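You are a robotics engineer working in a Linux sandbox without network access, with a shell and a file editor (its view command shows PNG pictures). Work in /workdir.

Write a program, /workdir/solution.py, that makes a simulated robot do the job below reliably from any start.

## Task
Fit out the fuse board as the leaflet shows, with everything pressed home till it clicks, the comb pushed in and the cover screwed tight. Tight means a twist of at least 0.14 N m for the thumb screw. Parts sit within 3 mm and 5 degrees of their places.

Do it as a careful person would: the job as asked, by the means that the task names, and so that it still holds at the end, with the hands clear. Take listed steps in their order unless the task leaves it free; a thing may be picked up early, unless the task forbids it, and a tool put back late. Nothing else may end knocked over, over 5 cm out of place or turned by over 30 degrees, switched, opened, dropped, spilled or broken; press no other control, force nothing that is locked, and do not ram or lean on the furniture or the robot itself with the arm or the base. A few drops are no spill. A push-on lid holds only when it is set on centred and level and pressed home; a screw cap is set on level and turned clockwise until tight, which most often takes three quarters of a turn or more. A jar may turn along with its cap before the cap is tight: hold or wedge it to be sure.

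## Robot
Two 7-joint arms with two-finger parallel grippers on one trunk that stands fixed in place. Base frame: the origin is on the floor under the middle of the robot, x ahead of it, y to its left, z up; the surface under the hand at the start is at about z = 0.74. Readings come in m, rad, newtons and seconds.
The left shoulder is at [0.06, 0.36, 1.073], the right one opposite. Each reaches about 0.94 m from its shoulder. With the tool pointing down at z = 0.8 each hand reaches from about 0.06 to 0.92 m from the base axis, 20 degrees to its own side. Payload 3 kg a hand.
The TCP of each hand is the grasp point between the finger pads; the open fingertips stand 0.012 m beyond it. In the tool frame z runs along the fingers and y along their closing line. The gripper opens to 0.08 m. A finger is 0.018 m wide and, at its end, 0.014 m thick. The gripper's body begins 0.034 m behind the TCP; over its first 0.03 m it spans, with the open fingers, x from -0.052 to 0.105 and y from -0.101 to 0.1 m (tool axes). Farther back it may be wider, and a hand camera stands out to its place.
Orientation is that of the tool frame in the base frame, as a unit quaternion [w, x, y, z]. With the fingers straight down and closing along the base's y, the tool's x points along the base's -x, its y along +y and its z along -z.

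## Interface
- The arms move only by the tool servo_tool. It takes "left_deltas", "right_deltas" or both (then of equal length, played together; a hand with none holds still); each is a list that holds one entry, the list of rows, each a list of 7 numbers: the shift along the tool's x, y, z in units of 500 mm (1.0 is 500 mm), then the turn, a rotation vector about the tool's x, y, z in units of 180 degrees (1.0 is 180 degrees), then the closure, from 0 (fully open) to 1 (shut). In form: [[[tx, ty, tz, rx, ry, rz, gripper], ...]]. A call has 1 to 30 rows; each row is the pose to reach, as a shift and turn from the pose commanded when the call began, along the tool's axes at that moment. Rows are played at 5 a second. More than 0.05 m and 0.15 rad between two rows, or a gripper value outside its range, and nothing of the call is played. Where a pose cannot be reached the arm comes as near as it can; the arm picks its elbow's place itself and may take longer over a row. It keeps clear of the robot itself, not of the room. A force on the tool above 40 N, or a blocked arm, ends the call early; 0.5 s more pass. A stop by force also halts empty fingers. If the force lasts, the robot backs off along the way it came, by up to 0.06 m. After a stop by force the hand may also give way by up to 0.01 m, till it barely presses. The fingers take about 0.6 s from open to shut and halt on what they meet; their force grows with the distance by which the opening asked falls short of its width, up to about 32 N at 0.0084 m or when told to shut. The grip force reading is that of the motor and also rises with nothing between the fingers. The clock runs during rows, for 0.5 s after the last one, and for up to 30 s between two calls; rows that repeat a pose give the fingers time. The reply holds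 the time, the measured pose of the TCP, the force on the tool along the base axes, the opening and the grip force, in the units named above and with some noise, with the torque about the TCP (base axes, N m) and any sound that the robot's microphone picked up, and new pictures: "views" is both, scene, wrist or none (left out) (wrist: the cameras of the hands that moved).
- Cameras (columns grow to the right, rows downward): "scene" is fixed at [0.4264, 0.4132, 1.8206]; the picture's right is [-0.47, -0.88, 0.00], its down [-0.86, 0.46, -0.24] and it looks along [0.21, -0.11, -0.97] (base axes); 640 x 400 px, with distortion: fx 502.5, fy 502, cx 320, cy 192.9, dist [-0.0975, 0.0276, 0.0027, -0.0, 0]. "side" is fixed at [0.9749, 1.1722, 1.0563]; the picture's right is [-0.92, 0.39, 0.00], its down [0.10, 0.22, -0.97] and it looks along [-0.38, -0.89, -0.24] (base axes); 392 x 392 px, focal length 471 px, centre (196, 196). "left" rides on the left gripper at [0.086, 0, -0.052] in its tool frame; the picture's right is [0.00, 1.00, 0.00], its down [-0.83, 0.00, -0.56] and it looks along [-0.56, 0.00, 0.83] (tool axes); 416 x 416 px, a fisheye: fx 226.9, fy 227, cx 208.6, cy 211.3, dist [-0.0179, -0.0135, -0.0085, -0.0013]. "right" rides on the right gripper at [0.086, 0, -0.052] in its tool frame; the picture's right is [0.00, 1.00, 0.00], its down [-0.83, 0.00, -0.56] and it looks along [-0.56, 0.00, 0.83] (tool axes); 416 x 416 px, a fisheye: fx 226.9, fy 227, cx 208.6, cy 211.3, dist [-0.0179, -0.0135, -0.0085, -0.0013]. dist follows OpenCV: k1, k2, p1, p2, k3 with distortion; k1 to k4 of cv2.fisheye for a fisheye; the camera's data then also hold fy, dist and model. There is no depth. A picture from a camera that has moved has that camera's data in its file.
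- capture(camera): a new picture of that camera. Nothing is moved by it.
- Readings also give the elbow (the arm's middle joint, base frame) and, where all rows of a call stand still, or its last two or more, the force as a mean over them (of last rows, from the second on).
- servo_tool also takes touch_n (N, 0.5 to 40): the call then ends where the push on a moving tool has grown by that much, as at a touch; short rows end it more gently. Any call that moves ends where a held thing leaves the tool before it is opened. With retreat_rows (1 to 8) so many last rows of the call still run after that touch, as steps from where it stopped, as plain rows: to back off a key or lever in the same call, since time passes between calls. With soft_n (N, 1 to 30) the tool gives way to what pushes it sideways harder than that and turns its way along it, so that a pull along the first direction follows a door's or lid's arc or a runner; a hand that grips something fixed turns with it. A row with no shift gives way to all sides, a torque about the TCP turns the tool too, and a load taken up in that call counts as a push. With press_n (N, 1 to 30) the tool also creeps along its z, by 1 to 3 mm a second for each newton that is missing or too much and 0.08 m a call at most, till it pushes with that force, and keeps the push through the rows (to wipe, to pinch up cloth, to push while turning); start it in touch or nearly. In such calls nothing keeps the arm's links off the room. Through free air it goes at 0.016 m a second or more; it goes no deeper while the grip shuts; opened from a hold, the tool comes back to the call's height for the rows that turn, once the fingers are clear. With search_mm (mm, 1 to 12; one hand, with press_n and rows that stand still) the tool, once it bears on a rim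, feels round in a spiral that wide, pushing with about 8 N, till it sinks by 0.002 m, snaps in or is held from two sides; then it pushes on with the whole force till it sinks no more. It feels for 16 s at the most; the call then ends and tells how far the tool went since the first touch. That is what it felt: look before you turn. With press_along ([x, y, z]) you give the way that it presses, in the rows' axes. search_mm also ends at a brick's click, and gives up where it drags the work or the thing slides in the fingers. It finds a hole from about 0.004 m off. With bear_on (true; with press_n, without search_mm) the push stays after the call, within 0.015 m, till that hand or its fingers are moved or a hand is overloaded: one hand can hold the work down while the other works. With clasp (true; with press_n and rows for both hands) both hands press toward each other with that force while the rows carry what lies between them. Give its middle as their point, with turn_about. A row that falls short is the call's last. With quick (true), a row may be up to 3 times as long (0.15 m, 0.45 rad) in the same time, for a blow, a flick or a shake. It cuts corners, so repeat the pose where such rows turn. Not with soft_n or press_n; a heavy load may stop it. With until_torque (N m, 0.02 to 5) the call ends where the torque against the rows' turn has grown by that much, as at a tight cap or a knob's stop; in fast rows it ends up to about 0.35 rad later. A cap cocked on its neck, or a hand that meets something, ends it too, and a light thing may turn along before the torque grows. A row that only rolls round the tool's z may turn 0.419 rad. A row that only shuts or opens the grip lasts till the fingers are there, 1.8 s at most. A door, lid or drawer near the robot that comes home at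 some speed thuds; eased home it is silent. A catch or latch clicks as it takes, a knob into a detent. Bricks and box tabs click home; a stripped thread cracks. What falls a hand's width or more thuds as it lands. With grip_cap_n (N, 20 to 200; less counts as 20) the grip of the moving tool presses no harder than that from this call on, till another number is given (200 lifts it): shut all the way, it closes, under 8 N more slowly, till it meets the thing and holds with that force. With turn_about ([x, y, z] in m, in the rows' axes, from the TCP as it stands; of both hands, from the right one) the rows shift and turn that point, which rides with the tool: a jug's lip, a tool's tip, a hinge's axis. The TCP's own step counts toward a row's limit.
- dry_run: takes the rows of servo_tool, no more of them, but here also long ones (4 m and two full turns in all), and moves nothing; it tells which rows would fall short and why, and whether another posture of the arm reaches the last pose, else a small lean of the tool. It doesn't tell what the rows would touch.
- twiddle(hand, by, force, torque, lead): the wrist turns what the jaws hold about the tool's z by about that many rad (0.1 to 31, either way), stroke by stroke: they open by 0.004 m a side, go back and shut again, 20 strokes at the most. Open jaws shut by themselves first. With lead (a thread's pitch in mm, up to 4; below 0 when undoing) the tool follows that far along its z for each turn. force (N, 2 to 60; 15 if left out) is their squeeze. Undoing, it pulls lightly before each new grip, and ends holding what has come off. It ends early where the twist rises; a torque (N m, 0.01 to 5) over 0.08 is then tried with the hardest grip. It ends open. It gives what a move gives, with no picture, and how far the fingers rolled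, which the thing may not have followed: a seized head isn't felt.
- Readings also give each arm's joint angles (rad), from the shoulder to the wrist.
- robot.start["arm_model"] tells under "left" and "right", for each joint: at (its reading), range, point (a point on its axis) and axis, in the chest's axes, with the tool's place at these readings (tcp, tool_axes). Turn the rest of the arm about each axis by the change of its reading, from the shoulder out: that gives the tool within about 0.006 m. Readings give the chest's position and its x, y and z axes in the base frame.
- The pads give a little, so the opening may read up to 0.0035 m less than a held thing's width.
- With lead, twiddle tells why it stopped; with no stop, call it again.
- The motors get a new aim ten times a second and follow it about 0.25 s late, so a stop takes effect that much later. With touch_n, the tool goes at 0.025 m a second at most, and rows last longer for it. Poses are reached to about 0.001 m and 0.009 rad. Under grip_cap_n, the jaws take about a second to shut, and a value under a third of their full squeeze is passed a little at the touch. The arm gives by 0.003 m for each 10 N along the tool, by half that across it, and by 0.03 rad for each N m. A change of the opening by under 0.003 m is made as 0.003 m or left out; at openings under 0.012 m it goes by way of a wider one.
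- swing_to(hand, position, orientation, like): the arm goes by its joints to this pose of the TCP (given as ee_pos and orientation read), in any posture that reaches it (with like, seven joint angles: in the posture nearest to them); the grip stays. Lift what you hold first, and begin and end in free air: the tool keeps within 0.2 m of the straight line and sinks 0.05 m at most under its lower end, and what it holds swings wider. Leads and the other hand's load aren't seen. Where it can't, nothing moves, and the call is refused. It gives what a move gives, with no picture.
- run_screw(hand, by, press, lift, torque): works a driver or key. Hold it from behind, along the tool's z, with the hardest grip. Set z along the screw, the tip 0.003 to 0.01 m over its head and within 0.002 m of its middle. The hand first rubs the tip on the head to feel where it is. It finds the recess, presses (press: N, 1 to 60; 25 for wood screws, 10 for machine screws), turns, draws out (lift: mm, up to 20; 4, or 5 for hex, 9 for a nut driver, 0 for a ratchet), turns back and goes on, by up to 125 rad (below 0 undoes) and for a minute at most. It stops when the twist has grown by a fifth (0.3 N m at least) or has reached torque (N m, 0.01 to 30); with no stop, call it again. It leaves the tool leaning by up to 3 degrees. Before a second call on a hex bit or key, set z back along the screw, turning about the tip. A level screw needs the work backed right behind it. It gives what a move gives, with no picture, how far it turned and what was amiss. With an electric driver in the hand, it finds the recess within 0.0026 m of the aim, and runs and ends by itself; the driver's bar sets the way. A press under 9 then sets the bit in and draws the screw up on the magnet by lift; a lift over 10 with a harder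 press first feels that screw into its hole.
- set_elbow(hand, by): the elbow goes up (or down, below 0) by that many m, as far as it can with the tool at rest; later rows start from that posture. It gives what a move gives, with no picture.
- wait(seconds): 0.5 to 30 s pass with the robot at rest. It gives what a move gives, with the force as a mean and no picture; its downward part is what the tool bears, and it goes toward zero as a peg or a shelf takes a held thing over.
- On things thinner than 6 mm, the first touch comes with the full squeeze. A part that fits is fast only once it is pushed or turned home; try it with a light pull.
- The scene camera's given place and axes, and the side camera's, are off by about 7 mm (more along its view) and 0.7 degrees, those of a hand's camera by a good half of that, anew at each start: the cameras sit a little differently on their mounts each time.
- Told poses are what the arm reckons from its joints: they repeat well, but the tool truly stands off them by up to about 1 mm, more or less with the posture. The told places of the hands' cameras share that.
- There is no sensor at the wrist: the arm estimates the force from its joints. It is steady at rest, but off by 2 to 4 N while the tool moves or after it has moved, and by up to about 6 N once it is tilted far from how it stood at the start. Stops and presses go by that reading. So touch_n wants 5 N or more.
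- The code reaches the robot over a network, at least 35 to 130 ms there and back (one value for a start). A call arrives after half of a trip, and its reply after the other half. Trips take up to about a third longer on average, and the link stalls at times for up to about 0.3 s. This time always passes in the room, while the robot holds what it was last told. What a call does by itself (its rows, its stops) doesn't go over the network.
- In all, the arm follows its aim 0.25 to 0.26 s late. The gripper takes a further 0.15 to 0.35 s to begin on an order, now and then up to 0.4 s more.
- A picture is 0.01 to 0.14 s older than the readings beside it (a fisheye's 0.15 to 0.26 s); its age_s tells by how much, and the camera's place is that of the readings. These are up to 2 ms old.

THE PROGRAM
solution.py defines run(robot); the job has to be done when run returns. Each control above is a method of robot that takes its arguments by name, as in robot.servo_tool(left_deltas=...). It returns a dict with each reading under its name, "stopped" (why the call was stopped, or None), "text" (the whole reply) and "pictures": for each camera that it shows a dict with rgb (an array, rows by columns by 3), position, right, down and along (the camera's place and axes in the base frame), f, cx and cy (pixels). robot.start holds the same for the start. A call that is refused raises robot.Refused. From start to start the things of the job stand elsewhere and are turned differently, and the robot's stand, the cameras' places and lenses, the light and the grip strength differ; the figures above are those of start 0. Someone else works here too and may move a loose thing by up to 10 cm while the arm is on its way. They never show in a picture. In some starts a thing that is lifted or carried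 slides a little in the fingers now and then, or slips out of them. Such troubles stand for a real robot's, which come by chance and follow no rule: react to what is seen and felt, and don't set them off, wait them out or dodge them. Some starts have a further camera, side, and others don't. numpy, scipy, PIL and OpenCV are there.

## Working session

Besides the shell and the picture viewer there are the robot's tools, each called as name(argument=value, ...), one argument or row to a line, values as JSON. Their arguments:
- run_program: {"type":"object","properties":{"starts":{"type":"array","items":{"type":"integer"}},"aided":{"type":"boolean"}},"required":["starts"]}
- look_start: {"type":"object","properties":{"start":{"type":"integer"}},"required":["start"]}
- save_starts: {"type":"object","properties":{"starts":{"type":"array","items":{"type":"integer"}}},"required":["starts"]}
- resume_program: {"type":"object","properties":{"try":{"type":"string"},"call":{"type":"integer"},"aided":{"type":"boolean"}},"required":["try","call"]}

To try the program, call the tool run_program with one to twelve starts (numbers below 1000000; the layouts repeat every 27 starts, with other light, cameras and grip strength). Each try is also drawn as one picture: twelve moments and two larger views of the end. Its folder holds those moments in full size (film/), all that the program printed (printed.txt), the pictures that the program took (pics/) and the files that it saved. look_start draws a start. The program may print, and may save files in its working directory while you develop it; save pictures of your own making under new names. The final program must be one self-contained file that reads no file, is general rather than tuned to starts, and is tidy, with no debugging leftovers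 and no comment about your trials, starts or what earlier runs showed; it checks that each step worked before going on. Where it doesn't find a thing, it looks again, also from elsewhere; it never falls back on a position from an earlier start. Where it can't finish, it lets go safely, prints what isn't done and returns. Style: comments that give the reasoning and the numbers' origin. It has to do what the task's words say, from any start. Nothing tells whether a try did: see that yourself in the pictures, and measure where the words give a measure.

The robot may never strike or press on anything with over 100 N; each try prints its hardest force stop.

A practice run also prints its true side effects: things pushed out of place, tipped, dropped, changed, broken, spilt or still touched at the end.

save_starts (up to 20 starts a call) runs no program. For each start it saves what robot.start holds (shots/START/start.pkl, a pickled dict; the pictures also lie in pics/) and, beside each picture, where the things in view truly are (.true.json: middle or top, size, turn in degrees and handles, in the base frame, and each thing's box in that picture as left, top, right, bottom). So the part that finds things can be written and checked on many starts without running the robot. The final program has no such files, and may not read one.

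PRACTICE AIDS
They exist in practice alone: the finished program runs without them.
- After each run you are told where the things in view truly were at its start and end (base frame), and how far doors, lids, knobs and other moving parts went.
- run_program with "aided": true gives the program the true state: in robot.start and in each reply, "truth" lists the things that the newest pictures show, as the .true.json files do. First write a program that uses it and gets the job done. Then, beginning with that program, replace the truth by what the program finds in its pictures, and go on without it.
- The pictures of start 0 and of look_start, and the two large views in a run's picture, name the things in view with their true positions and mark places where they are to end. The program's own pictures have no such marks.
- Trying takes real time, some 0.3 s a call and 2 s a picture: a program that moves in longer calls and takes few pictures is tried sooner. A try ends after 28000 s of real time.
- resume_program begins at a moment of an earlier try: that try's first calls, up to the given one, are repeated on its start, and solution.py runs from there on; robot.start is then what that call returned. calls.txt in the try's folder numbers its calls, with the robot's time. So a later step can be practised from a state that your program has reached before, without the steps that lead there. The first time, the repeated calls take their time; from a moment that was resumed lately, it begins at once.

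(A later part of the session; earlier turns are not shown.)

```bash
cd /workdir; cat src/70_scene.py
```

```text
# --------------------------------------------------------------------------------------
# What is known about the bench, and how the left hand gets about in it and looks at it.
# --------------------------------------------------------------------------------------

FULL = BENCH + 82 * MM  # the top of the full box; of the things as they are laid out, only the leaflet is higher
COVER_TOP = 64.5 * MM  # above the bench, once the cover is on
OVER_LEAFLET = BENCH + 0.33
# Merits: a thing in plain view has 1.2 to 1.6 at its true pose, one in shade or before its own
# colour 0.7 and more. On its wrong side it may reach 1.3, and at a wrong place 0.5.
SURE, LIKELY, FOUND = 1.4, 1.15, 0.6
GRIPPED = (0.01, 0.0003, 0.01, 0.01, 0.2, 0.01)  # a held part can only slide and turn between the pads
LENT = (0.01, 0.002, 0.01, 0.015, 0.2, 0.015)  # seen from the other arm, the errors of both add to that
DROOPING = (0.01, 0.001, 0.01, 0.04, 0.2, 0.02)
UNMOVED = (0.0005, 1, 0.0005, 1, 0.01, 1)
COMPASS = np.array([spin(z=k * np.pi / 8)[:3, 0] for k in range(16)])
LEVELS = 20  # voxels of 4 mm, up to the top of the full box


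class Scene:
    def __init__(self, robot):
        self.robot = robot
        self.arm, self.helper = Arm(robot, "left"), Arm(robot, "right")
        self.camera = Camera(robot.start["pictures"]["left"])
        self.box, self.leaflet = Thing("box", box_shape()), Thing("leaflet", leaflet_shape())
        self.rack = Thing("rack", rack_shape())
        self.parts = leaflet_order(self.box)
        self.bench = None
        self.reserved = []  # (shape, pose) of the hand where it needs room, which is to be kept free
        self.held = None  # the part in the hand
        self.in_hand = None  # and its pose in the tool frame
        self.lent = self.in_helper = None  # the same for the right hand
        self.stalls = 0  # how often the part has not gone in since it was last gripped; after two, it is set down
        self.doubted = pose()  # where pictures last seemed not to show the box, since a part went home
        self.chance = np.random.default_rng(0)  # so that a second look comes from other sides

    def known(self, *without):
        return [t for t in (self.box, self.leaflet, self.rack, *self.parts)
                if t.pose is not None and t not in (self.held, self.lent, *without)]

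    def solids(self, *without):
        return [(t.shape, t.pose) for t in self.known(*without)]

    def missing(self):
        return [p for p in self.parts if p.pose is None and not p.home]

    def is_covered(self):
        return any(p.home for p in self.parts if isinstance(p, Cover))

    # Getting about

    def body(self, tool):
        """The hand, and what it holds, as (shape, pose)."""
        hand = hand_shape(round(self.arm.opening / MM)), tool
        return [hand] + ([(self.held.shape, tool @ self.in_hand)] if self.held else [])

    def cruise(self):
        """A height that clears all but the leaflet. A part that has fallen may lie on top of the others."""
        tops = [apply(T, shape.corners)[:, 2].max() for shape, T in self.solids(self.leaflet)]
        return max([FULL] + tops + [FULL + p.shape.radius for p in self.missing() if p.guess is not None]) + 13 * MM

    def above(self, tool, level=None):
        """The tool raised or lowered so that all that moves with it is just above the things, or a level.
        A held part gets the room to droop by 6 degrees."""
        hand, *load = (apply(T, shape.corners) for shape, T in self.body(tool))
        lows = [hand[:, 2]] + [c[:, 2] - 0.1 * np.linalg.norm(c[:, :2] - tool[:2, 3], axis=1) for c in load]
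        return shift(z=(level or self.cruise()) - min(map(min, lows))) @ tool

    def is_free(self, tool, relief):
        return all(relief.room_at(shape, T) > 2 * MM for shape, T in self.body(tool))

    def rise(self, level=None):
        """Goes up to above the things. Where there is room, a held part is drawn in on the way:
        if it should fall, it has to stay on the bench and within the arm's reach of 0.87 m."""
        def safety(tool):
            middle = apply(tool @ self.in_hand, self.held.shape.middle)
            return min(self.bench.margin(middle), 0.87 - np.linalg.norm((middle - self.arm.points[0])[:2]), 0.12)

        way, top = [self.arm.pose], self.above(self.arm.pose, level)[2, 3]
        relief = Relief(self.solids(), 10 * MM) if self.held else None
        while (left := top - way[-1][2, 3]) > 3 * MM:
            T = way[-1]
            if self.held:
                aside = [X for X in (shift(*step) @ T for step in 25 * MM * COMPASS) if self.is_free(X, relief)]
                T = max([T] + aside, key=safety)
            way.append(shift(z=min(left, 16 * MM)) @ T)
        if way[1:]:
            self.arm.follow(way[1:])

    def travel(self, goal):
        """Goes to a pose above the things, bending the way round the leaflet where needed."""
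        route = [max(T, self.above(T), key=lambda X: X[2, 3]) for T in self.arm.route(goal)[:-1]] + [goal]
        wide, narrow = (Relief(self.solids(), gap) for gap in (12 * MM, 1 * MM))
        if not self.is_free(goal, narrow):
            raise NoWay("the hand has no room at a pose")
        bulge = np.sqrt(np.sin(np.pi * np.arange(1, len(route) + 1) / len(route)).clip(0))
        away = -self.leaflet.pose[:3, 1] if self.leaflet.pose is not None else UP
        for relief, detour in itertools.product((wide, narrow), (0, 0.03, 0.06, 0.1, 0.15)):
            way = [shift(*(share * detour * away)) @ T for share, T in zip(bulge, route)]
            if all(self.is_free(T, relief) for T in way[:-1]):
                return self.arm.move(*way)
        raise NoWay("there is no free way")

    def descend(self, goal, force=8):
        """Goes to a pose among the things, feeling its way. Returns how far it stayed short."""
        stopped = self.arm.follow([goal], touch_n=force)
        if stopped and "changed by as much" not in stopped:
            raise Setback(stopped)
        return np.linalg.norm(goal[:3, 3] - self.arm.pose[:3, 3])

    # Looking

    def look(self):
        """A picture from where the hand is. It also shows whether a held part has slid."""
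        picture = self.robot.capture(camera="left")["pictures"]["left"]
        hand = [(hand_shape(round(self.arm.opening / MM), False), self.arm.pose)]
        if self.held:
            self.check_hold(View(self.camera, picture, hand))
        return View(self.camera, picture, hand + self.body(self.arm.pose)[1:])

    def look_from(self, tools, count=99):
        """Pictures from so many of the poses as can be reached."""
        views = []
        for tool in tools:
            if len(views) < count:
                with contextlib.suppress(NoWay):
                    self.travel(max(tool, self.above(tool), key=lambda T: T[2, 3]))
                    views.append(self.look())
        return views

    def viewpoint(self, point, height, turn):
        """A tool pose above a point, drawn in to where the arm is at ease."""
        shoulder = self.arm.points[0, :2]
        bearing = np.arctan2(*(point[:2] - shoulder)[::-1])
        radius = np.clip(np.linalg.norm(point[:2] - shoulder), 0.37, 0.76)
        return shift(*shoulder, BENCH + height) @ spin(z=bearing) @ shift(x=radius) @ spin(z=turn) @ DOWN

    def overview(self, turn):
        """Pictures of all that the left arm can reach, from above the leaflet's top."""
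        stops = (0.45, 30), (0.7, 22), (0.7, 0), (0.45, 0), (0.45, -30), (0.45, -55), (0.7, -45), (0.7, -22)
        points = [self.arm.points[0] + spin(z=bearing * DEG)[:3, 0] * radius for radius, bearing in stops]
        return self.look_from([self.viewpoint(point, 0.34, turn) for point in points])

    def look_round(self, point):
        """Pictures of a place from four sides; from higher up where the leaflet is in the way."""
        views = []
        for turn in (np.array([-135, -45, 45, 135]) + self.chance.uniform(-10, 10, 4)) * DEG:
            # The camera looks ahead of the fingers, so the hand stands back a little.
            views += self.look_from([self.viewpoint(point, height, turn) @ shift(x=back) for height, back in
                                     ((0.16, 0.04), (0.16, 0), (0.24, 0.04), (0.24, 0), (0.34, 0))], 1)
        return views

    def look_at_box(self):
        """Measures the box from over each end, or else from the sides."""
        stops = (100, 90), (-100, 90), (0, 0), (0, 180)
        self.measure(self.box, self.look_from(
            [self.box.pose @ shift_mm(x, -10, 130) @ spin(z=turn * DEG) @ DOWN for x, turn in stops], 2))

    def measure(self, thing, views):
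        """Refines a thing's pose by new pictures. If they do not show it there, it is lost."""
        search = Search(views, self.solids(thing))
        if thing is self.box and not search.nearest(thing.shape, thing.pose):
            return  # the camera looks away from it
        merit, T = search.relocate(thing.shape, thing.pose)
        note("measure", thing.name, merit=merit, edges=search.edge_support(thing.shape, T), moved=mm(inverse(thing.pose) @ T))
        snap(views, thing.shape, T, self.solids(thing))
        # Someone may have moved it between the pictures, so the newest one has to show it by itself.
        search.layers = search.layers[-1:]
        note("newest", merit=search.merit(thing.shape, T), edges=search.edge_support(thing.shape, T), sees=len(search.nearest(thing.shape, T)))
        sees = search.nearest(thing.shape, T)
        if thing is not self.box:
            if merit < FOUND or sees and search.merit(thing.shape, T) < 0.8 * FOUND:
                raise thing.lose("is not where it was")
        # The box fills the picture, so its colours fit even when it has been moved: edges decide.
        elif merit < FOUND or sees and search.edge_support(thing.shape, T) < 0.27:
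            # Very close views can mislead. If a look from all sides has since found it unmoved, that counts.
            if apart(T, self.doubted)[0] > 4 * MM:
                self.doubted = T
                raise thing.lose("is not where it was")
        thing.pose = T

    def find_held(self, search, shape, tool, expected, slack):
        """The pose of a shape between the pads of the hand at `tool`, and whether it has slid there."""
        def change(T, other):
            return np.divide(apart(inverse(T) @ tool, inverse(other) @ tool), (MM, DEG))

        views, large = [layer.view for layer in search.layers], shape.radius > 0.1
        found = [fit(shape, expected, views, search.known, np.minimum(slack, UNMOVED), tool)]
        if search.edge_support(shape, found[0]) < 0.62:
            # A small part turns about the line through the pads; a large one also droops from them.
            turns = itertools.product(range(-12, 13, 4), range(-10, 11, 5), [0], (0, 5)) if large else \
                itertools.product([0], range(-30, 31, 10), (-5, 0, 5), (0, 6))
            for droop, turn, x, z in turns:
                T = tool @ shift_mm(x, 0, z) @ spin(x=droop * DEG, y=turn * DEG) @ inverse(tool) @ expected
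                T = fit(shape, T, views, search.known, DROOPING if large else slack, tool, (12, 9, 6, 4, 3, 2, 1.5))
                if all((change(T, other) > (0.5, 0.5)).any() for other in found):
                    found.append(T)
        # One picture tells a small part's pose only to 3 mm and 4 degrees, so beyond that it has to fit
        # clearly better. Edges decide: by their colour, the black pads could pass for a knob.
        moves = np.array([change(T, expected) for T in found])
        slid = (moves > (3, 4)).any(1)
        best = np.argmax(search.evidence(shape, found) - 0.005 * moves.sum(1) - (0 if large else 0.12 * slid))
        return found[best], slid[best]

    def check_hold(self, view):
        """Finds the held part between the fingers. If it has slid, the step has to be thought over."""
        part, tool = self.held, self.arm.pose
        search = Search([view], self.solids())
        T, slid = self.find_held(search, part.shape, tool, tool @ self.in_hand, GRIPPED)
        note("hold", part.name, gain=search.colour_gain(part.shape, T)[0], edges=search.edge_support(part.shape, T), moved=mm(inverse(tool) @ T @ inverse(self.in_hand)))
        snap([view], part.shape, T, search.known)
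        # A true pose has a third of its edges at least, and its colours explain something.
        if search.edge_support(part.shape, T) + min(search.colour_gain(part.shape, T)[0], 0.1) < 0.27:
            if self.stalls < 2:
                self.stalls = 2
                raise Setback(f"the {part.name} does not lie in the fingers as it should")
        elif slid:
            self.in_hand = inverse(tool) @ T
            raise Setback(f"the {part.name} has slid in the fingers")
        elif isinstance(part, Cover):
            # It fills the picture, so this is better than the pose from before the grip.
            self.in_hand = inverse(tool) @ T

    # Finding

    def on_bench(self, points):
        """Whether points are over the bench, and near enough for a thing there to have an end within reach.
        The leaflet is left out, as it shows pictures of the parts."""
        local = apply(inverse(self.leaflet.pose), points)
        in_leaflet = (local[..., 1] > 15 * MM) & (abs(local[..., 0]) < self.leaflet.shape.high[0])
        near = np.linalg.norm((points - self.arm.points[0])[..., :2], axis=-1) < 1.05
        return (self.bench.margin(points) > 0) & near & ~in_leaflet

    def survey(self):
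        """Finds the box, calibrates the camera on it, and then finds everything else."""
        box, leaflet = self.box, self.leaflet
        self.rise(OVER_LEAFLET)
        self.camera.error, views = np.eye(4), []
        for turn in (0, 90 * DEG, -60 * DEG):
            box.pose = leaflet.pose = None
            views += self.overview(turn)
            balance(self.camera, views)
            search = Search(views)
            # The square ahead of the shoulder that the arm can reach, up to the leaflet's top.
            search.set_region(self.arm.points[0] + (0.64, -0.06, 0), 0.55, 0.27, 12 * MM)
            merits = []
            for thing in (box, leaflet):
                merit, thing.pose = search.find(thing.shape, thing.lies, lambda points: points[..., 0] > 0)
                search.explain(thing.shape, thing.pose)
                merits.append(merit)
            note("survey", merits=np.round(merits, 2).tolist())
            if min(merits) > FOUND:
                break
        else:
            raise Setback("the box or the leaflet was not found")

        # x, y, z in the box's frame, the tool's turn, and its lean about its x and y.
        stops = ((0, -60, 340, 90, 0, 0), (100, -20, 150, 90, 0, 0), (-100, -20, 150, 90, 0, 0),
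                 (0, -20, 130, 170, 0, 0), (0, -20, 130, 10, 0, 0),
                 (0, -30, 135, 90, 25, 0), (0, -30, 135, 90, -25, 0), (0, -60, 130, 90, 0, 25), (0, 0, 130, 90, 0, -20))
        close = self.look_from([box.pose @ shift_mm(x, y, z) @ spin(z=turn * DEG) @ DOWN @ spin(x=a * DEG, y=b * DEG)
                                for x, y, z, turn, a, b in stops])
        box.pose = calibrate(self.camera, box.shape, box.pose, close, self.solids(box))
        self.measure(box, close)
        search = Search(views + close, self.solids(leaflet))
        leaflet.pose = search.refine(leaflet.shape, leaflet.pose, LYING)
        search.explain(leaflet.shape, leaflet.pose)
        self.bench = Bench(search, box.pose)
        self.find_standing(search)
        self.bench = Bench(search, box.pose)

    def find_standing(self, search):
        """Finds the parts that stand on the bench; large ones first, as they could hide small ones."""
        def order(part):
            return isinstance(part, Plug), part.shape.mark == PAINT["grey"], -np.prod(part.shape.high - part.shape.low)

        search.set_region(self.box.middle(), 0.52, 0.085, 4 * MM)
        merit, T = search.find(rack_shape(RACK_HOLES), FACES[:1], self.on_bench)
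        note("found rack", merit=merit, at=mm(T))
        # These pictures are from far off, and each find is looked at again before it is gripped.
        if merit > FOUND / 2:
            self.rack.pose = T
            search.explain(rack_shape(RACK_HOLES), T)
            for screw, x in zip((p for p in self.parts if isinstance(p, Screw)), RACK_HOLES):
                screw.pose = T @ shift_mm(x, 0, 6)
        for part in sorted((p for p in self.parts if not isinstance(p, Screw)), key=order):
            merit, T = search.find(part.shape, FACES[:1], self.on_bench)
            note("found", part.name, merit=merit, at=mm(T))
            if merit > FOUND / 2:
                part.pose = T
                search.explain(part.shape, T)

    def seek(self, search, thing, point):
        """The merit and the pose of a thing that may have fallen anyhow near this point."""
        def best():
            worths = search.worths(shape, found)
            # What is at rest neither hangs in the air nor is sunk into something.
            worths -= np.clip([(abs(search.gap(shape, T)) / MM - 2.5) / 25 for T in found], 0, 0.3)
            worths[0] += 0.08
            return worths.max(), found[worths.argmax()]

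        def on_cover(points):
            local = abs(apply(inverse(self.box.pose), points)[..., :2])
            return (local < self.box.shape.high[:2]).all(-1) & (local[..., 1] > 28 * MM)

        shape, step = thing.shape, max(4 * MM, thing.shape.radius / 20)
        search.set_region(point, 0.22, 0.15, step)
        merit, T = search.find(shape, thing.lies, self.on_bench)
        if not thing.loose:
            return merit, T
        # Flat on the bench is the likeliest, and is measured best. It may also be about where it
        # was, or lie on something, or lean against it.
        found = [T, search.refine(shape, search.relocate(shape, thing.guess)[1], LOOSE)]
        levels = round(LEVELS * 4 * MM / step)
        if best()[0] < SURE:
            found.append(search.find(shape, thing.lies, self.on_bench, levels, 12)[1])
        if best()[0] < LIKELY and self.is_covered() and self.box.pose is not None:
            search.set_region(self.box.middle(), 0.16, 0.06, 2.5 * MM, BENCH + COVER_TOP)
            found.append(search.find(shape, thing.lies, on_cover, 1, 40)[1])
        if best()[0] < LIKELY:
            search.set_region(apply(best()[1], shape.middle), shape.radius + 0.04, 0.15, step)
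            found.append(search.find(shape, thing.slants, self.on_bench, levels, 12)[1])
        # On another side it may fill the same outline.
        T = best()[1]
        found += [search.refine(shape, T @ turn, LOOSE, (9, 6, 4, 3, 2, 1.5)) for turn in look_alikes(shape)
                  if len(thing.lies) > 1 or turn[2, 2] > 0]
        note("seek", thing.name, found=[(round(float(best()[0]), 2), mm(best()[1]).tolist())])
        return best()

    def review(self, point):
        """Looks round a point, checks the known things there, and seeks those that are missing."""
        views = self.look_round(point)
        keep(self, views, point)
        parts = [p for p in self.parts if not p.home and p is not self.held]
        # Large things come first, as they hide and carry the small ones.
        cover = [p for p in parts if isinstance(p, Cover)]
        for things in (cover, [self.box], [p for p in parts if p not in cover]):
            search = Search(views, self.solids(*things))
            # Nothing else looks like the box, and it has to be found even if it is half hidden.
            enough = 0.7 * FOUND if self.box in things else FOUND
            for thing in things:
                if thing.pose is not None and search.shows(thing.shape, thing.pose):
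                    merit, thing.pose = search.relocate(thing.shape, thing.pose)
                    note("review", thing.name, merit=merit)
                    if merit < enough:
                        thing.lose("has been moved")
            for thing in things:
                if thing.pose is not None:
                    search.explain(thing.shape, thing.pose)
            for thing in things:
                lost = thing.pose is None and thing.guess is not None
                if lost and np.linalg.norm((thing.middle() - point)[:2]) < 0.25:
                    merit, T = self.seek(search, thing, point)
                    snap(views, thing.shape, T, search.known, 4)
                    if merit > enough:
                        thing.pose, thing.guess = T, None
                        search.explain(thing.shape, T)

    def find_again(self, thing):
        """Looks for a thing where it was last, and then all over the bench."""
        def untried(points):
            return np.all([self.on_bench(points)] + [np.linalg.norm(points[..., :2] - place[:2], axis=-1) > 0.08
                                                     for place in thing.not_at], 0)

        last = thing.guess
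        if last is not None:
            self.review(thing.middle())
        if thing.pose is None:
            search = Search(self.overview(self.chance.uniform(-1.5, 1.5)), self.solids())
            search.set_region(self.bench.points.mean(0), 0.55, 0.1, max(4 * MM, thing.shape.radius / 20))
            levels = 3 if isinstance(thing, Screw) else 1  # it may stand in the rack
            thing.guess = search.find(thing.shape, thing.lies, untried, levels)[1]
            thing.not_at.append(thing.middle())
            self.review(thing.middle())
        if thing.pose is None:
            thing.guess = last
            raise Setback(f"the {thing.name} was not found")
```

```bash
cd /workdir; cat src/60_arm.py; cat dev/off.py; cat dev/m1.py
```

```text
# --------------------------------------------------------------------------------------
# The arms.
# --------------------------------------------------------------------------------------

DOWN = spin(y=np.pi)  # the tool with its fingers straight down and its camera toward -x
LET_GO = 2.5 * MM  # each finger's way when it lets go


class Setback(Exception):
    """A step did not go as planned. The job looks again and carries on from what it sees."""


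class NoWay(Setback):
    """A pose cannot be reached, and the arm has not moved."""


class Arm:
    def __init__(self, robot, side):
        self.robot, self.side = robot, side
        model = robot.start["arm_model"][side]
        chest = pose(robot.start["chest position"], np.transpose(robot.start["chest axes"]))
        self.points = apply(chest, model["point"])
        self.axes = unit(np.array(model["axis"]) @ chest[:3, :3].T)
        self.zero = np.array(model["at"])
        self.limits = np.transpose(model["range"])
        self.zero_pose = chest @ pose(model["tcp"], np.transpose(model["tool_axes"]))
        self.closure = 0.0
        self.clicked = False  # a part has snapped in, and has not popped out again
        self.read(robot.start)

    def read(self, reply):
        def reading(name):
            return np.array(reply[f"{self.side}_{name}"])

        self.pose = pose(reading("ee_pos"), Rotation.from_quat(np.roll(reading("orientation"), -1)).as_matrix())
        self.joints, self.opening, self.force = reading("joint angles"), float(reading("opening")), reading("force")
        for sound in re.findall("snap|pop", " ".join(re.findall("heard:.*", reply["text"]))):
            self.clicked = sound == "snap"
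        return reply["stopped"]

    def forward(self, joints):
        """The tool's pose, and a point and the direction of each joint's axis."""
        T, points, axes = np.eye(4), [], []
        turns = Rotation.from_rotvec(self.axes * (joints - self.zero)[:, None]).as_matrix()
        for point, axis, turn in zip(self.points, self.axes, turns):
            points.append(apply(T, point))
            axes.append(T[:3, :3] @ axis)
            T = T @ pose(point - turn @ point, turn)
        return T @ self.zero_pose, np.array(points), np.array(axes)

    def posture(self, goal):
        """Joint angles for this pose with the elbow up, or None if a joint nears its limit."""
        reach = goal[:2, 3] - self.points[0, :2]
        bearing = np.arctan2(reach[1], reach[0])
        sense = self.axes[0, 2]
        upright = Rotation.align_vectors([-UP], [goal[:3, 2]])[0].as_matrix() @ goal[:3, :3]
        roll = bearing - heading(pose(turn=upright) @ DOWN)
        joints = np.array([sense * bearing, 0.3, 0, 2.0, 0, 0.85, sense * roll])
        # Damped least squares. The third joint, which swings the elbow aside, moves reluctantly.
        for _ in range(25):
            T, points, axes = self.forward(joints)
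            error = np.r_[goal[:3, 3] - T[:3, 3], 0.3 * turn_of(goal @ inverse(T))]
            if abs(error).max() < 0.3 * MM:
                middle = self.limits[:, 6].mean()
                joints[6] = middle + wrap(joints[6] - middle)
                inside = (joints > self.limits[0] + 0.08) & (joints < self.limits[1] - 0.08)
                # Below 0.55 rad the elbow is nearly stretched, and the arm loses its reach.
                return joints if inside.all() and joints[3] > 0.55 else None
            rates = np.c_[np.cross(axes, T[:3, 3] - points), 0.3 * axes].T * (1, 1, 0.3, 1, 1, 1, 1)
            step = rates.T @ np.linalg.solve(rates @ rates.T + 1e-4 * np.eye(6), error) * (1, 1, 0.3, 1, 1, 1, 1)
            joints = joints + step / max(1, abs(step).max() / 0.4)
        return None

    def play(self, poses, **options):
        """Sends poses as rows, and returns why they stopped early, if they did.

        The rows count from the measured pose, which takes out any sag.
        """
        steps = [inverse(self.pose) @ T for T in poses]
        rows = [[*(D[:3, 3] / 0.5).tolist(), *(turn_of(D) / np.pi).tolist(), self.closure] for D in steps]
        stopped = self.read(self.robot.servo_tool(**{f"{self.side}_deltas": [rows]}, **options))
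        if stopped and "left the tool" in stopped:
            self.grip(0)  # gives the fingers the time to show that they are empty
            raise Setback("the part has slipped out of the fingers")
        return stopped

    def follow(self, poses, stride=0.04, **options):
        """Goes through the poses in straight lines, `stride` a row. Returns why it stopped early."""
        rows, last = [], self.pose
        for T in poses:
            turn = turn_of(T @ inverse(last))
            count = int(max(np.linalg.norm(T[:3, 3] - last[:3, 3]) / stride, np.linalg.norm(turn) / 0.13)) + 1
            for share in np.arange(1, count + 1) / count:
                rows.append(pose(last[:3, 3] + share * (T[:3, 3] - last[:3, 3]), (spin(*turn * share) @ last)[:3, :3]))
            last = T
        # The last pose is repeated so that the arm is at rest for readings and pictures. Calls
        # are kept to 20 rows: a row's turn, at most 0.13 rad each, cannot pass half a circle.
        rows.append(last)
        for first in range(0, len(rows), 20):
            stopped = self.play(rows[first:first + 20], **options)
            if stopped:
                return stopped
        return None

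    def move(self, *poses, stride=0.04, **options):
        """A move through free air, which has to arrive."""
        stopped = self.follow(poses, stride, **options)
        distance, angle = apart(self.pose, poses[-1])
        if stopped or distance > 6 * MM or angle > 4 * DEG:
            raise Setback(stopped or f"the {self.side} arm fell short")

    def set_opening(self, opening):
        """The fingers go to this opening during the next move."""
        self.closure = float(np.clip(1 - opening / 0.08, 0, 1))

    def grip(self, opening):
        self.set_opening(opening)
        self.play([self.pose] * 2)

    def seize(self, width):
        """Shuts the fingers. If they do not meet a thing of that width, they open again."""
        opening, self.clicked = self.opening, False
        self.grip(0)
        note("gripped", self.side, opening=self.opening * 1e3, width=width * 1e3, force=self.force)
        # The pads give by about a millimetre.
        if abs(self.opening + MM - width) > 3 * MM:
            self.grip(opening)
        return self.closure == 1

    def release(self):
        """Opens shut fingers just far enough to come free."""
        if self.closure == 1:
            self.grip(self.opening + MM + 2 * LET_GO)

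    def press(self, force):
        """Pushes down that hard, and gives way sideways so that the work is not dragged along."""
        self.play([self.pose] * 8, press_n=force, press_along=(-self.pose[2, :3]).tolist(), soft_n=2)
        self.ease()

    def feel_round(self, width):
        """Feels for the opening that a part bears beside, in a spiral of that many millimetres."""
        self.play([self.pose] * 2, press_n=8, press_along=(-self.pose[2, :3]).tolist(), search_mm=width)
        self.ease()

    def wipe(self, step):
        """Makes a slow, level step while bearing on something with 6 N."""
        self.play([shift(*share * step) @ self.pose for share in np.linspace(-0.3, 1, 24).clip(0)],
                  press_n=6, press_along=(-self.pose[2, :3]).tolist())

    def ease(self):
        """Takes back most of a push, so that the hand does not lunge. The arm gives 0.3 mm a newton."""
        self.play([shift(z=0.3 * MM * max(self.force[2] - 4, 0)) @ self.pose] * 2)

    def lift_elbow(self):
        self.read(self.robot.set_elbow(hand=self.side, by=0.3))

    def swing(self, goal):
        """Goes to a pose in wide open air by the joints, into the posture with the elbow up."""
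        route, quaternion = self.route(goal), np.roll(Rotation.from_matrix(goal[:3, :3]).as_quat(), 1)
        try:
            self.read(self.robot.swing_to(hand=self.side, position=goal[:3, 3].tolist(),
                                          orientation=quaternion.tolist(), like=self.posture(goal).tolist()))
        except self.robot.Refused:
            note("SWING REFUSED", why=traceback.format_exc()[-200:].replace("\n", " "))
            self.move(*route)

    def twiddle(self, by, torque, pitch, force=15):
        """Turns a knob. Returns how far, and whether it came to a stop."""
        reply = self.robot.twiddle(hand=self.side, by=by, torque=torque, lead=pitch, force=force)
        stopped = self.read(reply)
        self.set_opening(self.opening)
        return reply["fingers rolled"], bool(re.search("rose to the torque|turns too hard", stopped or ""))

    def route(self, goal):
        """Poses on the straight line to the goal, turned the way that the joints can follow."""
        joints = self.posture(goal)
        if joints is None:
            raise NoWay("a pose is out of reach")
        count = int(max(apart(self.pose, goal)[0] / 0.039, abs(joints - self.joints).max() / 0.11)) + 1
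        return [pose(self.pose[:3, 3] + share * (goal[:3, 3] - self.pose[:3, 3]),
                     self.forward(self.joints + share * (joints - self.joints))[0][:3, :3])
                for share in np.arange(1, count) / count] + [goal]
# offline helpers
import sys,glob,json,pickle,time
for _f in sorted(glob.glob('/workdir/src/[1-8]*.py')): exec(compile(open(_f).read(),_f,'exec'))
STATE=''
exec(open('/workdir/dev/dbg.py').read())
import builtins; print=builtins.print
def out(line,show=False):
    if VERBOSE: builtins.print(line)
VERBOSE=False
def snap(*a,**k): pass
def keep(*a): pass
sys.path.insert(0,'/workdir/dev')
from mont import mont
STARTS=[0,1,2,3,4,5,8,11,13,16,17,21]
class Fake:
    Refused=KeyError
    def __init__(s,n=0): s.start=pickle.load(open(f'/workdir/shots/{n}/start.pkl','rb'))
def job_from(path):
    st=pickle.load(open(path,'rb')); r=Fake(); r.start={**r.start,**st['start'],'pictures':{'left':{**st['pic'],'rgb':np.zeros((416,416,3))}}}
    job=Job(r); load_state(job,st)
    V=[View(job.camera,dict(rgb=v['rgb'],position=v['told'][:3,3],right=v['told'][:3,0],down=v['told'][:3,1],along=v['told'][:3,2]),[(hand_shape(round(v['opening']/MM),False),v['tool'])]) for v in st.get('views',[])]
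    return job,V,st
def draw(view,things,others=(),k=2):
    im=cv2.resize(view.rgb[...,::-1].astype(np.uint8),None,fx=k,fy=k,interpolation=cv2.INTER_CUBIC)
    for i,(s,T) in enumerate(things):
        e=Edges(view,s,T,things[:i]+things[i+1:]+list(others))
        if not len(e.points): continue
        o,w,_=e.measure(T,2)
        for p,oo,ww in zip(view.camera.pixels(apply(inverse(view.pose)@T,e.points)),o,w):
            cv2.circle(im,tuple(int(x) for x in ((p+.5)*k-.5)*8),5,(0,255,0) if ww>.2 and abs(oo)<1 else (255,0,255),-1,cv2.LINE_AA,3)
    return im[::-1,::-1].copy()
def pic_views(d,cam,first=0,last=9999,opening=80):
    """views from a run's pics folder"""
    V=[]
    for f in sorted(glob.glob(f'{d}/pics/*_left.json'),key=lambda x:int(x.split('/')[-1].split('_')[0])):
        n=int(f.split('/')[-1].split('_')[0])
        if not first<=n<=last: continue
        j=json.load(open(f)); j['rgb']=cv2.imread(f[:-5]+'.png')[...,::-1]
        told=pose(j['position'],np.transpose([j['right'],j['down'],j['along']]))
        seat=pose((0.086,0,-0.052),np.transpose([[0,1,0],[-0.829,0,-0.559],[-0.559,0,0.829]]))
        v=View(cam,j,[(hand_shape(opening,False),told@inverse(seat))]); v.n=n; V.append(v)
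    return V
def setup(job): pass
```

```bash
cd /workdir; sed -n 1,330p src/80_job.py
```

```text
# --------------------------------------------------------------------------------------
# The job. Each step starts from what is known now, so a setback only costs a few more steps.
# --------------------------------------------------------------------------------------

STEPS = 60  # for one part, before the job is given up; three are enough when all goes well
PUSH = 30  # N; the task says that push fits take up to about 25
# N m. Tight is 0.14, but the arm's estimate scatters by 0.1: the first stop only tells that the collar
# is down. After it, the screw is turned on till the pads slip on the knob or the second is reached.
SNUG, FIRM = 0.2, 0.4
THREAD_PITCH = 0.7  # mm
ROOMY = 60 * MM  # with that much turning room, the leaflet is no longer what is in the way of a grip
EMPTY = 1.5 * MM  # an opening under that holds nothing: the thinnest thing is a pin of 2.6 mm


class Job(Scene):
    def __init__(self, robot):
        super().__init__(robot)
        self.loans = 0  # how often the part has been handed over since it was last picked up

    def work(self):
        for _ in range(2):
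            if self.bench is None:
                self.attempt(self.survey)
        for part in self.parts if self.bench else []:
            for _ in range(STEPS):
                if not part.home:
                    self.attempt(self.step, part)
            if not part.home:
                return
            note("HOME", part.name, save=self)

    def attempt(self, step, *arguments):
        """Notes what the hands still hold, brings them apart and above the things, and takes a step."""
        try:
            if self.held and self.arm.opening < EMPTY:
                self.held.pose = self.arm.pose @ self.in_hand
                self.held.lose("has slipped out")
                self.held = None
            if self.lent and self.helper.opening < EMPTY:
                self.lent.pose = self.helper.pose @ self.in_helper
                self.lent.lose("has slipped out")
                self.lent = None
            if self.held and self.arm.clicked:
                self.let_go(self.arm.pose @ self.in_hand)
            self.part_hands()
            self.rise()
            if not self.lent:
                # The job can go on from awkward postures too.
                with contextlib.suppress(Setback, self.robot.Refused):
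                    self.park_helper()
                    self.untwist()
            step(*arguments)
        except (Setback, self.robot.Refused) as setback:
            print(f"Setback: {setback}")
        except (ValueError, IndexError) as error:
            # Pictures or plans that leave nothing to choose from are no reason to stop with a part in the hand.
            print(f"Setback: {error!r}")
            note("EXCEPTION", trace=traceback.format_exc()[-700:].replace("\n", " | "))

    def step(self, part):
        if self.lent:
            self.take_back(self.lent)
        elif self.box.pose is None:
            self.find_again(self.box)
        elif self.held:
            self.deliver(self.held is part and self.stalls < 2)
        elif part.pose is None:
            self.find_again(part)
        elif lost := [p for p in self.missing() if p.guess is not None]:
            # Where it lies, it could be in the way. If it does not show now, its turn will come.
            self.review(lost[0].middle())
            lost[0].guess = None
        elif isinstance(part, Screw) and self.turning_room(self.box.pose) < 8 * MM:
            self.slide_box(18 * MM)
        elif part.is_in_place() and self.stalls < 2:
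            self.finish(part)
        else:
            self.fetch(part)

    def stand_clear(self):
        """Sets down what the hands may still hold, and takes them well away from the work."""
        def unload():
            if self.lent:
                self.put_away(self.lent)
            elif self.held:
                self.deliver(False)

        for _ in range(4):
            if self.lent or self.held:
                self.attempt(unload)
        self.attempt(self.rise, OVER_LEAFLET)

    # Fetching

    def is_in_box(self, part):
        return (abs(apply(inverse(self.box.pose), part.middle())[:2]) < self.box.shape.high[:2]).all()

    def fetch(self, part):
        """Picks up the part or, where another one is in the way, that one."""
        others = [p for p in self.known(part) if p.loose]
        strays = [p for p in others if self.is_in_box(p)]
        if strays:
            mover = strays[0]
            hold = plan(self, mover, anywhere(self, mover))
        else:
            alike = [p for p in others if p.kind == part.kind and not self.is_in_box(part)]
            mover, hold = part, self.easiest([part] + alike)
        self.reserved = []
        self.take(mover, hold)

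    def take(self, mover, hold):
        """Picks up a part with this Hold or, if others are in the way of it, the outermost of those."""
        for _ in range(3):
            if hold.blocker:
                hand = hand_shape(round(hold.opening / MM))
                self.reserved += [(hand, T @ hold.grasp) for T in (mover.pose @ hold.roll, hold.target)]
                mover = hold.blocker
                hold = plan(self, mover, anywhere(self, mover))
        if hold.grasp is None:
            hold = plan(self, mover, anywhere(self, mover), **PINCH)
        note("plan", mover.name, hold=hold.width and (round(float(hold.cost), 1), mm(hold.grasp), round(hold.opening * 1e3), round(apart(hold.roll, np.eye(4))[1] / DEG), hold.blocker and hold.blocker.name))
        if hold.grasp is None or hold.blocker or len(mover.tried) > 2:
            return self.free(mover)
        if isinstance(mover, Cover) and not self.is_in_box(mover):
            # It will hide the box. Seen from where the hand will then be, the errors of arm and camera cancel.
            self.measure(self.box, self.look_from([mover.place() @ hold.grasp]))
        tool = mover.pose @ hold.roll @ hold.grasp
        try:
            self.pick(mover, hold)
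        except Setback:
            mover.tried.append(tool)
            raise

    def easiest(self, alike):
        """Of parts that are alike, the first one swaps with the easiest. Returns its Hold."""
        part, holds = alike[0], []
        for other in alike:
            hold = plan(self, other, seats(part))
            if hold.cost > REGRIP:
                # For a handover, it is enough if the part can be lifted as it lies.
                lifted = [(HANDOVER, other.pose)] if other.lendable else []
                hold = plan(self, other, seats(part) + stopovers(self, other, other.rests) + lifted)
            holds.append(hold)
        hold, other = min(zip(holds, alike), key=lambda pair: pair[0].cost)
        part.pose, other.pose, part.tried, other.tried = other.pose, part.pose, other.tried, part.tried
        return hold._replace(blocker=other) if hold.blocker is part else hold

    def pick(self, part, hold):
        arm, views, planned, grasp = self.arm, [], part.pose, hold.roll @ hold.grasp
        arm.set_opening(hold.opening)
        self.travel(self.above(part.pose @ grasp))
        for height in (25 * MM, 0):
            views.append(self.look())
            self.measure(part, views)
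            if np.linalg.norm(apply(planned, part.shape.middle) - part.middle()) > 6 * MM:
                return  # too far off for the room that was planned with
            if self.descend(shift(z=height) @ part.pose @ grasp) > 2.5 * MM:
                raise part.lose("is not as free as it seemed")
        if not arm.seize(hold.width):
            raise part.lose("did not come between the fingers")
        self.held, self.in_hand, part.tried = part, inverse(hold.grasp), []
        self.stalls = self.loans = part.drags = 0

    def free(self, part):
        """Makes room round a part that cannot be gripped: it is wiped out of its corner with the
        fingertips or, if that gains too little near the leaflet, the box is drawn away from there."""
        tool, step, room = plan_drag(self, part)
        note("drag", part.name, tool=None if tool is None else mm(tool), step=None if tool is None else step * 1e3, room=room * 1e3)
        near = apply(inverse(self.leaflet.pose), part.middle())[1] > -0.13
        if near and (room < 2 * MM or part.drags > 2) and self.turning_room(self.box.pose) < ROOMY:
            return self.slide_box(self.turning_room(self.box.pose) + 40 * MM)
        part.drags += 1
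        if tool is None:
            raise part.lose("is out of the hand's reach where it seems to be")
        arm = self.arm
        arm.set_opening(0)
        try:
            self.travel(self.above(tool))
            # An early touch is on something else or, if that happens again, on a part that lies otherwise.
            if self.descend(shift(z=-6 * MM) @ tool, 6) < (6 + 6 * min(part.drags, 3)) * MM:
                arm.wipe(step)
                part.pose = shift(*step) @ part.pose
        finally:
            part.lose("has been dragged")
            part.tried = []

    # Turning a part round between the hands

    def part_hands(self):
        """Takes the hand that has no part away from the other one."""
        spare, other = (self.arm, self.helper) if self.lent else (self.helper, self.arm)
        offset = apply(inverse(spare.pose), other.pose[:3, 3])
        if np.linalg.norm(offset) < 0.13:
            spare.release()
            spare.follow([spare.pose @ shift(z=offset[2]) @ BACK])

    def park_helper(self):
        """The idle right hand waits on its own side."""
        helper = self.helper
        rest = shift(*helper.points[0, :2], OVER_LEAFLET) @ shift(0.3, -0.1) @ DOWN
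        if apart(helper.pose, rest)[0] > 0.05:
            helper.follow([shift(z=OVER_LEAFLET - helper.pose[2, 3]) @ helper.pose])
            helper.swing(rest)

    def untwist(self):
        """The arm picks its elbow's place itself, and lets it creep aside till a joint is at its limit.
        With the upper arm upright, as in a handover, the shoulder may even flip over."""
        if 0.7 < abs(self.arm.joints[2]) < 1.3:
            self.arm.lift_elbow()
        if abs(self.arm.joints[2]) > 1.3 and self.bench:
            goal = self.viewpoint(open_spot(self), 0.22, 0)
            self.travel(goal)
            self.arm.swing(goal)

    def lend(self, part, loan):
        """Lets the right hand take the held part."""
        helper, grasp = self.helper, inverse(self.in_hand)
        self.loans += 1
        T = meeting(self, grasp, loan.grasp)
        self.travel(T @ grasp)
        self.look()
        helper.set_opening(loan.opening)
        helper.move(*helper.route(T @ loan.grasp @ BACK))
        helper.move(T @ loan.grasp, touch_n=10)
        if not helper.seize(loan.width):
            raise Setback(f"the {part.name} did not come between the right hand's fingers")
        self.lent, self.in_helper, self.held, self.stalls = part, inverse(loan.grasp), None, 0

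    def take_back(self, part):
        """Takes the part from the right hand with a grip that fits its place."""
        arm, helper, grasp = self.arm, self.helper, inverse(self.in_helper)
        hold = beside(part, final_ways(self, part), Hold(0, grasp, opening=helper.opening + MM + 2 * LET_GO))
        note("take back", hold=hold.width and (round(float(hold.cost), 1), mm(hold.grasp), round(hold.opening * 1e3)))
        self.stalls += 1
        if hold.grasp is None or self.stalls > 3:
            return self.put_away(part)
        planned, views = meeting(self, hold.grasp, grasp), []
        arm.set_opening(hold.opening)
        self.travel(planned @ hold.grasp @ BACK)
        helper.move(*helper.route(planned @ grasp))
        things = self.solids() + [(hand_shape(round(helper.opening / MM)), helper.pose)]
        for back in (70 * MM, 28 * MM, 0):
            views.append(self.look())
            search = Search(views, things)
            T, _ = self.find_held(search, part.shape, helper.pose, helper.pose @ self.in_helper, LENT)
            merit = search.merit(part.shape, T)
            note("lent", merit=merit, moved=mm(inverse(planned @ hold.grasp) @ T @ hold.grasp))
            snap(views, part.shape, T, things)
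            if merit < FOUND:
                raise Setback(f"the {part.name} does not show in the right hand")
            self.in_helper = inverse(helper.pose) @ T
            distance, angle = apart(planned @ hold.grasp, T @ hold.grasp)
            if distance > 5 * MM or angle > 6 * DEG:
                return  # too far off for the room that was planned with
            arm.move(T @ hold.grasp @ shift(z=-back), touch_n=10)
        if not arm.seize(hold.width):
            raise Setback(f"the {part.name} did not come between the fingers")
        self.held, self.in_hand, self.lent, self.stalls = part, inverse(hold.grasp), None, 0

    def put_away(self, part):
        """The right hand, upright, sets down what the left one cannot take back."""
        helper, room = self.helper, Room(self.known())
        part.pose = helper.pose @ self.in_helper
        for _, T in sorted(stopovers(self, part, [(0, DOWN @ self.in_helper)]), key=lambda target: target[0]):
            tool = T @ inverse(self.in_helper)
            if helper.posture(tool) is not None and room.cost(helper.opening + MM + 2 * LET_GO, tool) < BLOCKER:
                self.rise(OVER_LEAFLET)
                self.travel(self.viewpoint(self.arm.points[0] + (0.3, 0.1, 0), OVER_LEAFLET - BENCH, 0))
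                helper.move(*helper.route(shift(z=helper.pose[2, 3] - tool[2, 3]) @ tool))
                helper.follow([shift(z=-3 * MM) @ tool], touch_n=6)
                helper.release()
                part.pose, self.lent, self.stalls = T, None, 0
                raise part.lose("could not be taken back, and has been set down")
        raise NoWay("the right hand has no place to set the part down")

    # Delivering

    def deliver(self, into_box):
        """Takes the held part to its place or, if this grip does not allow that, to where it can get another."""
        part, arm = self.held, self.arm
        part.pose = arm.pose @ self.in_hand
        cost, target = self.best_target(seats(part) if into_box else [])
        fits = cost < np.inf
        if not fits:
            cost, target = self.best_target(stopovers(self, part, part.rests))
        if not fits and cost > HANDOVER and into_box and part.lendable and self.loans < 3:
            loan = plan_loan(self, part, Hold(0, inverse(self.in_hand), opening=arm.opening + MM + 2 * LET_GO))
            note("loan", hold=loan.width and (round(float(loan.cost), 1), mm(loan.grasp), round(loan.opening * 1e3)))
            if loan.grasp is not None:
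                return self.lend(part, loan)
        if not fits and (target is None or not into_box):
            # As a last resort it is set down just as it hangs under the upright hand.
            target = self.best_target(anywhere(self, part) + stopovers(self, part, [(10, DOWN @ self.in_hand)]))[1]
        if target is None:
            raise NoWay(f"there is no place to set the {part.name} down")
        try:
            if fits:
                self.insert(part, inverse(self.box.pose) @ target)
            else:
                self.set_down(part, target)
        except NoWay:
            part.tried.append(target @ inverse(self.in_hand))
            self.stalls += 1
            raise

    def best_target(self, targets):
        """The cheapest of several (cost, pose) for the part as it is held, with the hand's cost added."""
        room = Room(self.known(), tight=0.3 * MM)
        best = np.inf, None
        for cost, T in targets:
            tool = T @ inverse(self.in_hand)
            cost += lean_cost(tool[:3, :3]) + 2 * self.held.failures(tool)
            if cost < best[0]:
                crowding = room.cost(self.arm.opening + MM + 2 * LET_GO, tool)
                cost += np.inf if crowding >= BLOCKER else crowding + reach_cost(self, tool)
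                if cost < best[0]:
                    best = cost, T
        return best

    def let_go(self, T):
        """Opens the fingers a little. The part is expected to come to rest at this pose."""
        self.held.pose, self.held = T, None
        self.arm.release()
        self.rise()

    def set_down(self, part, T):
        tool = T @ inverse(self.in_hand)
        self.travel(self.above(tool))
```

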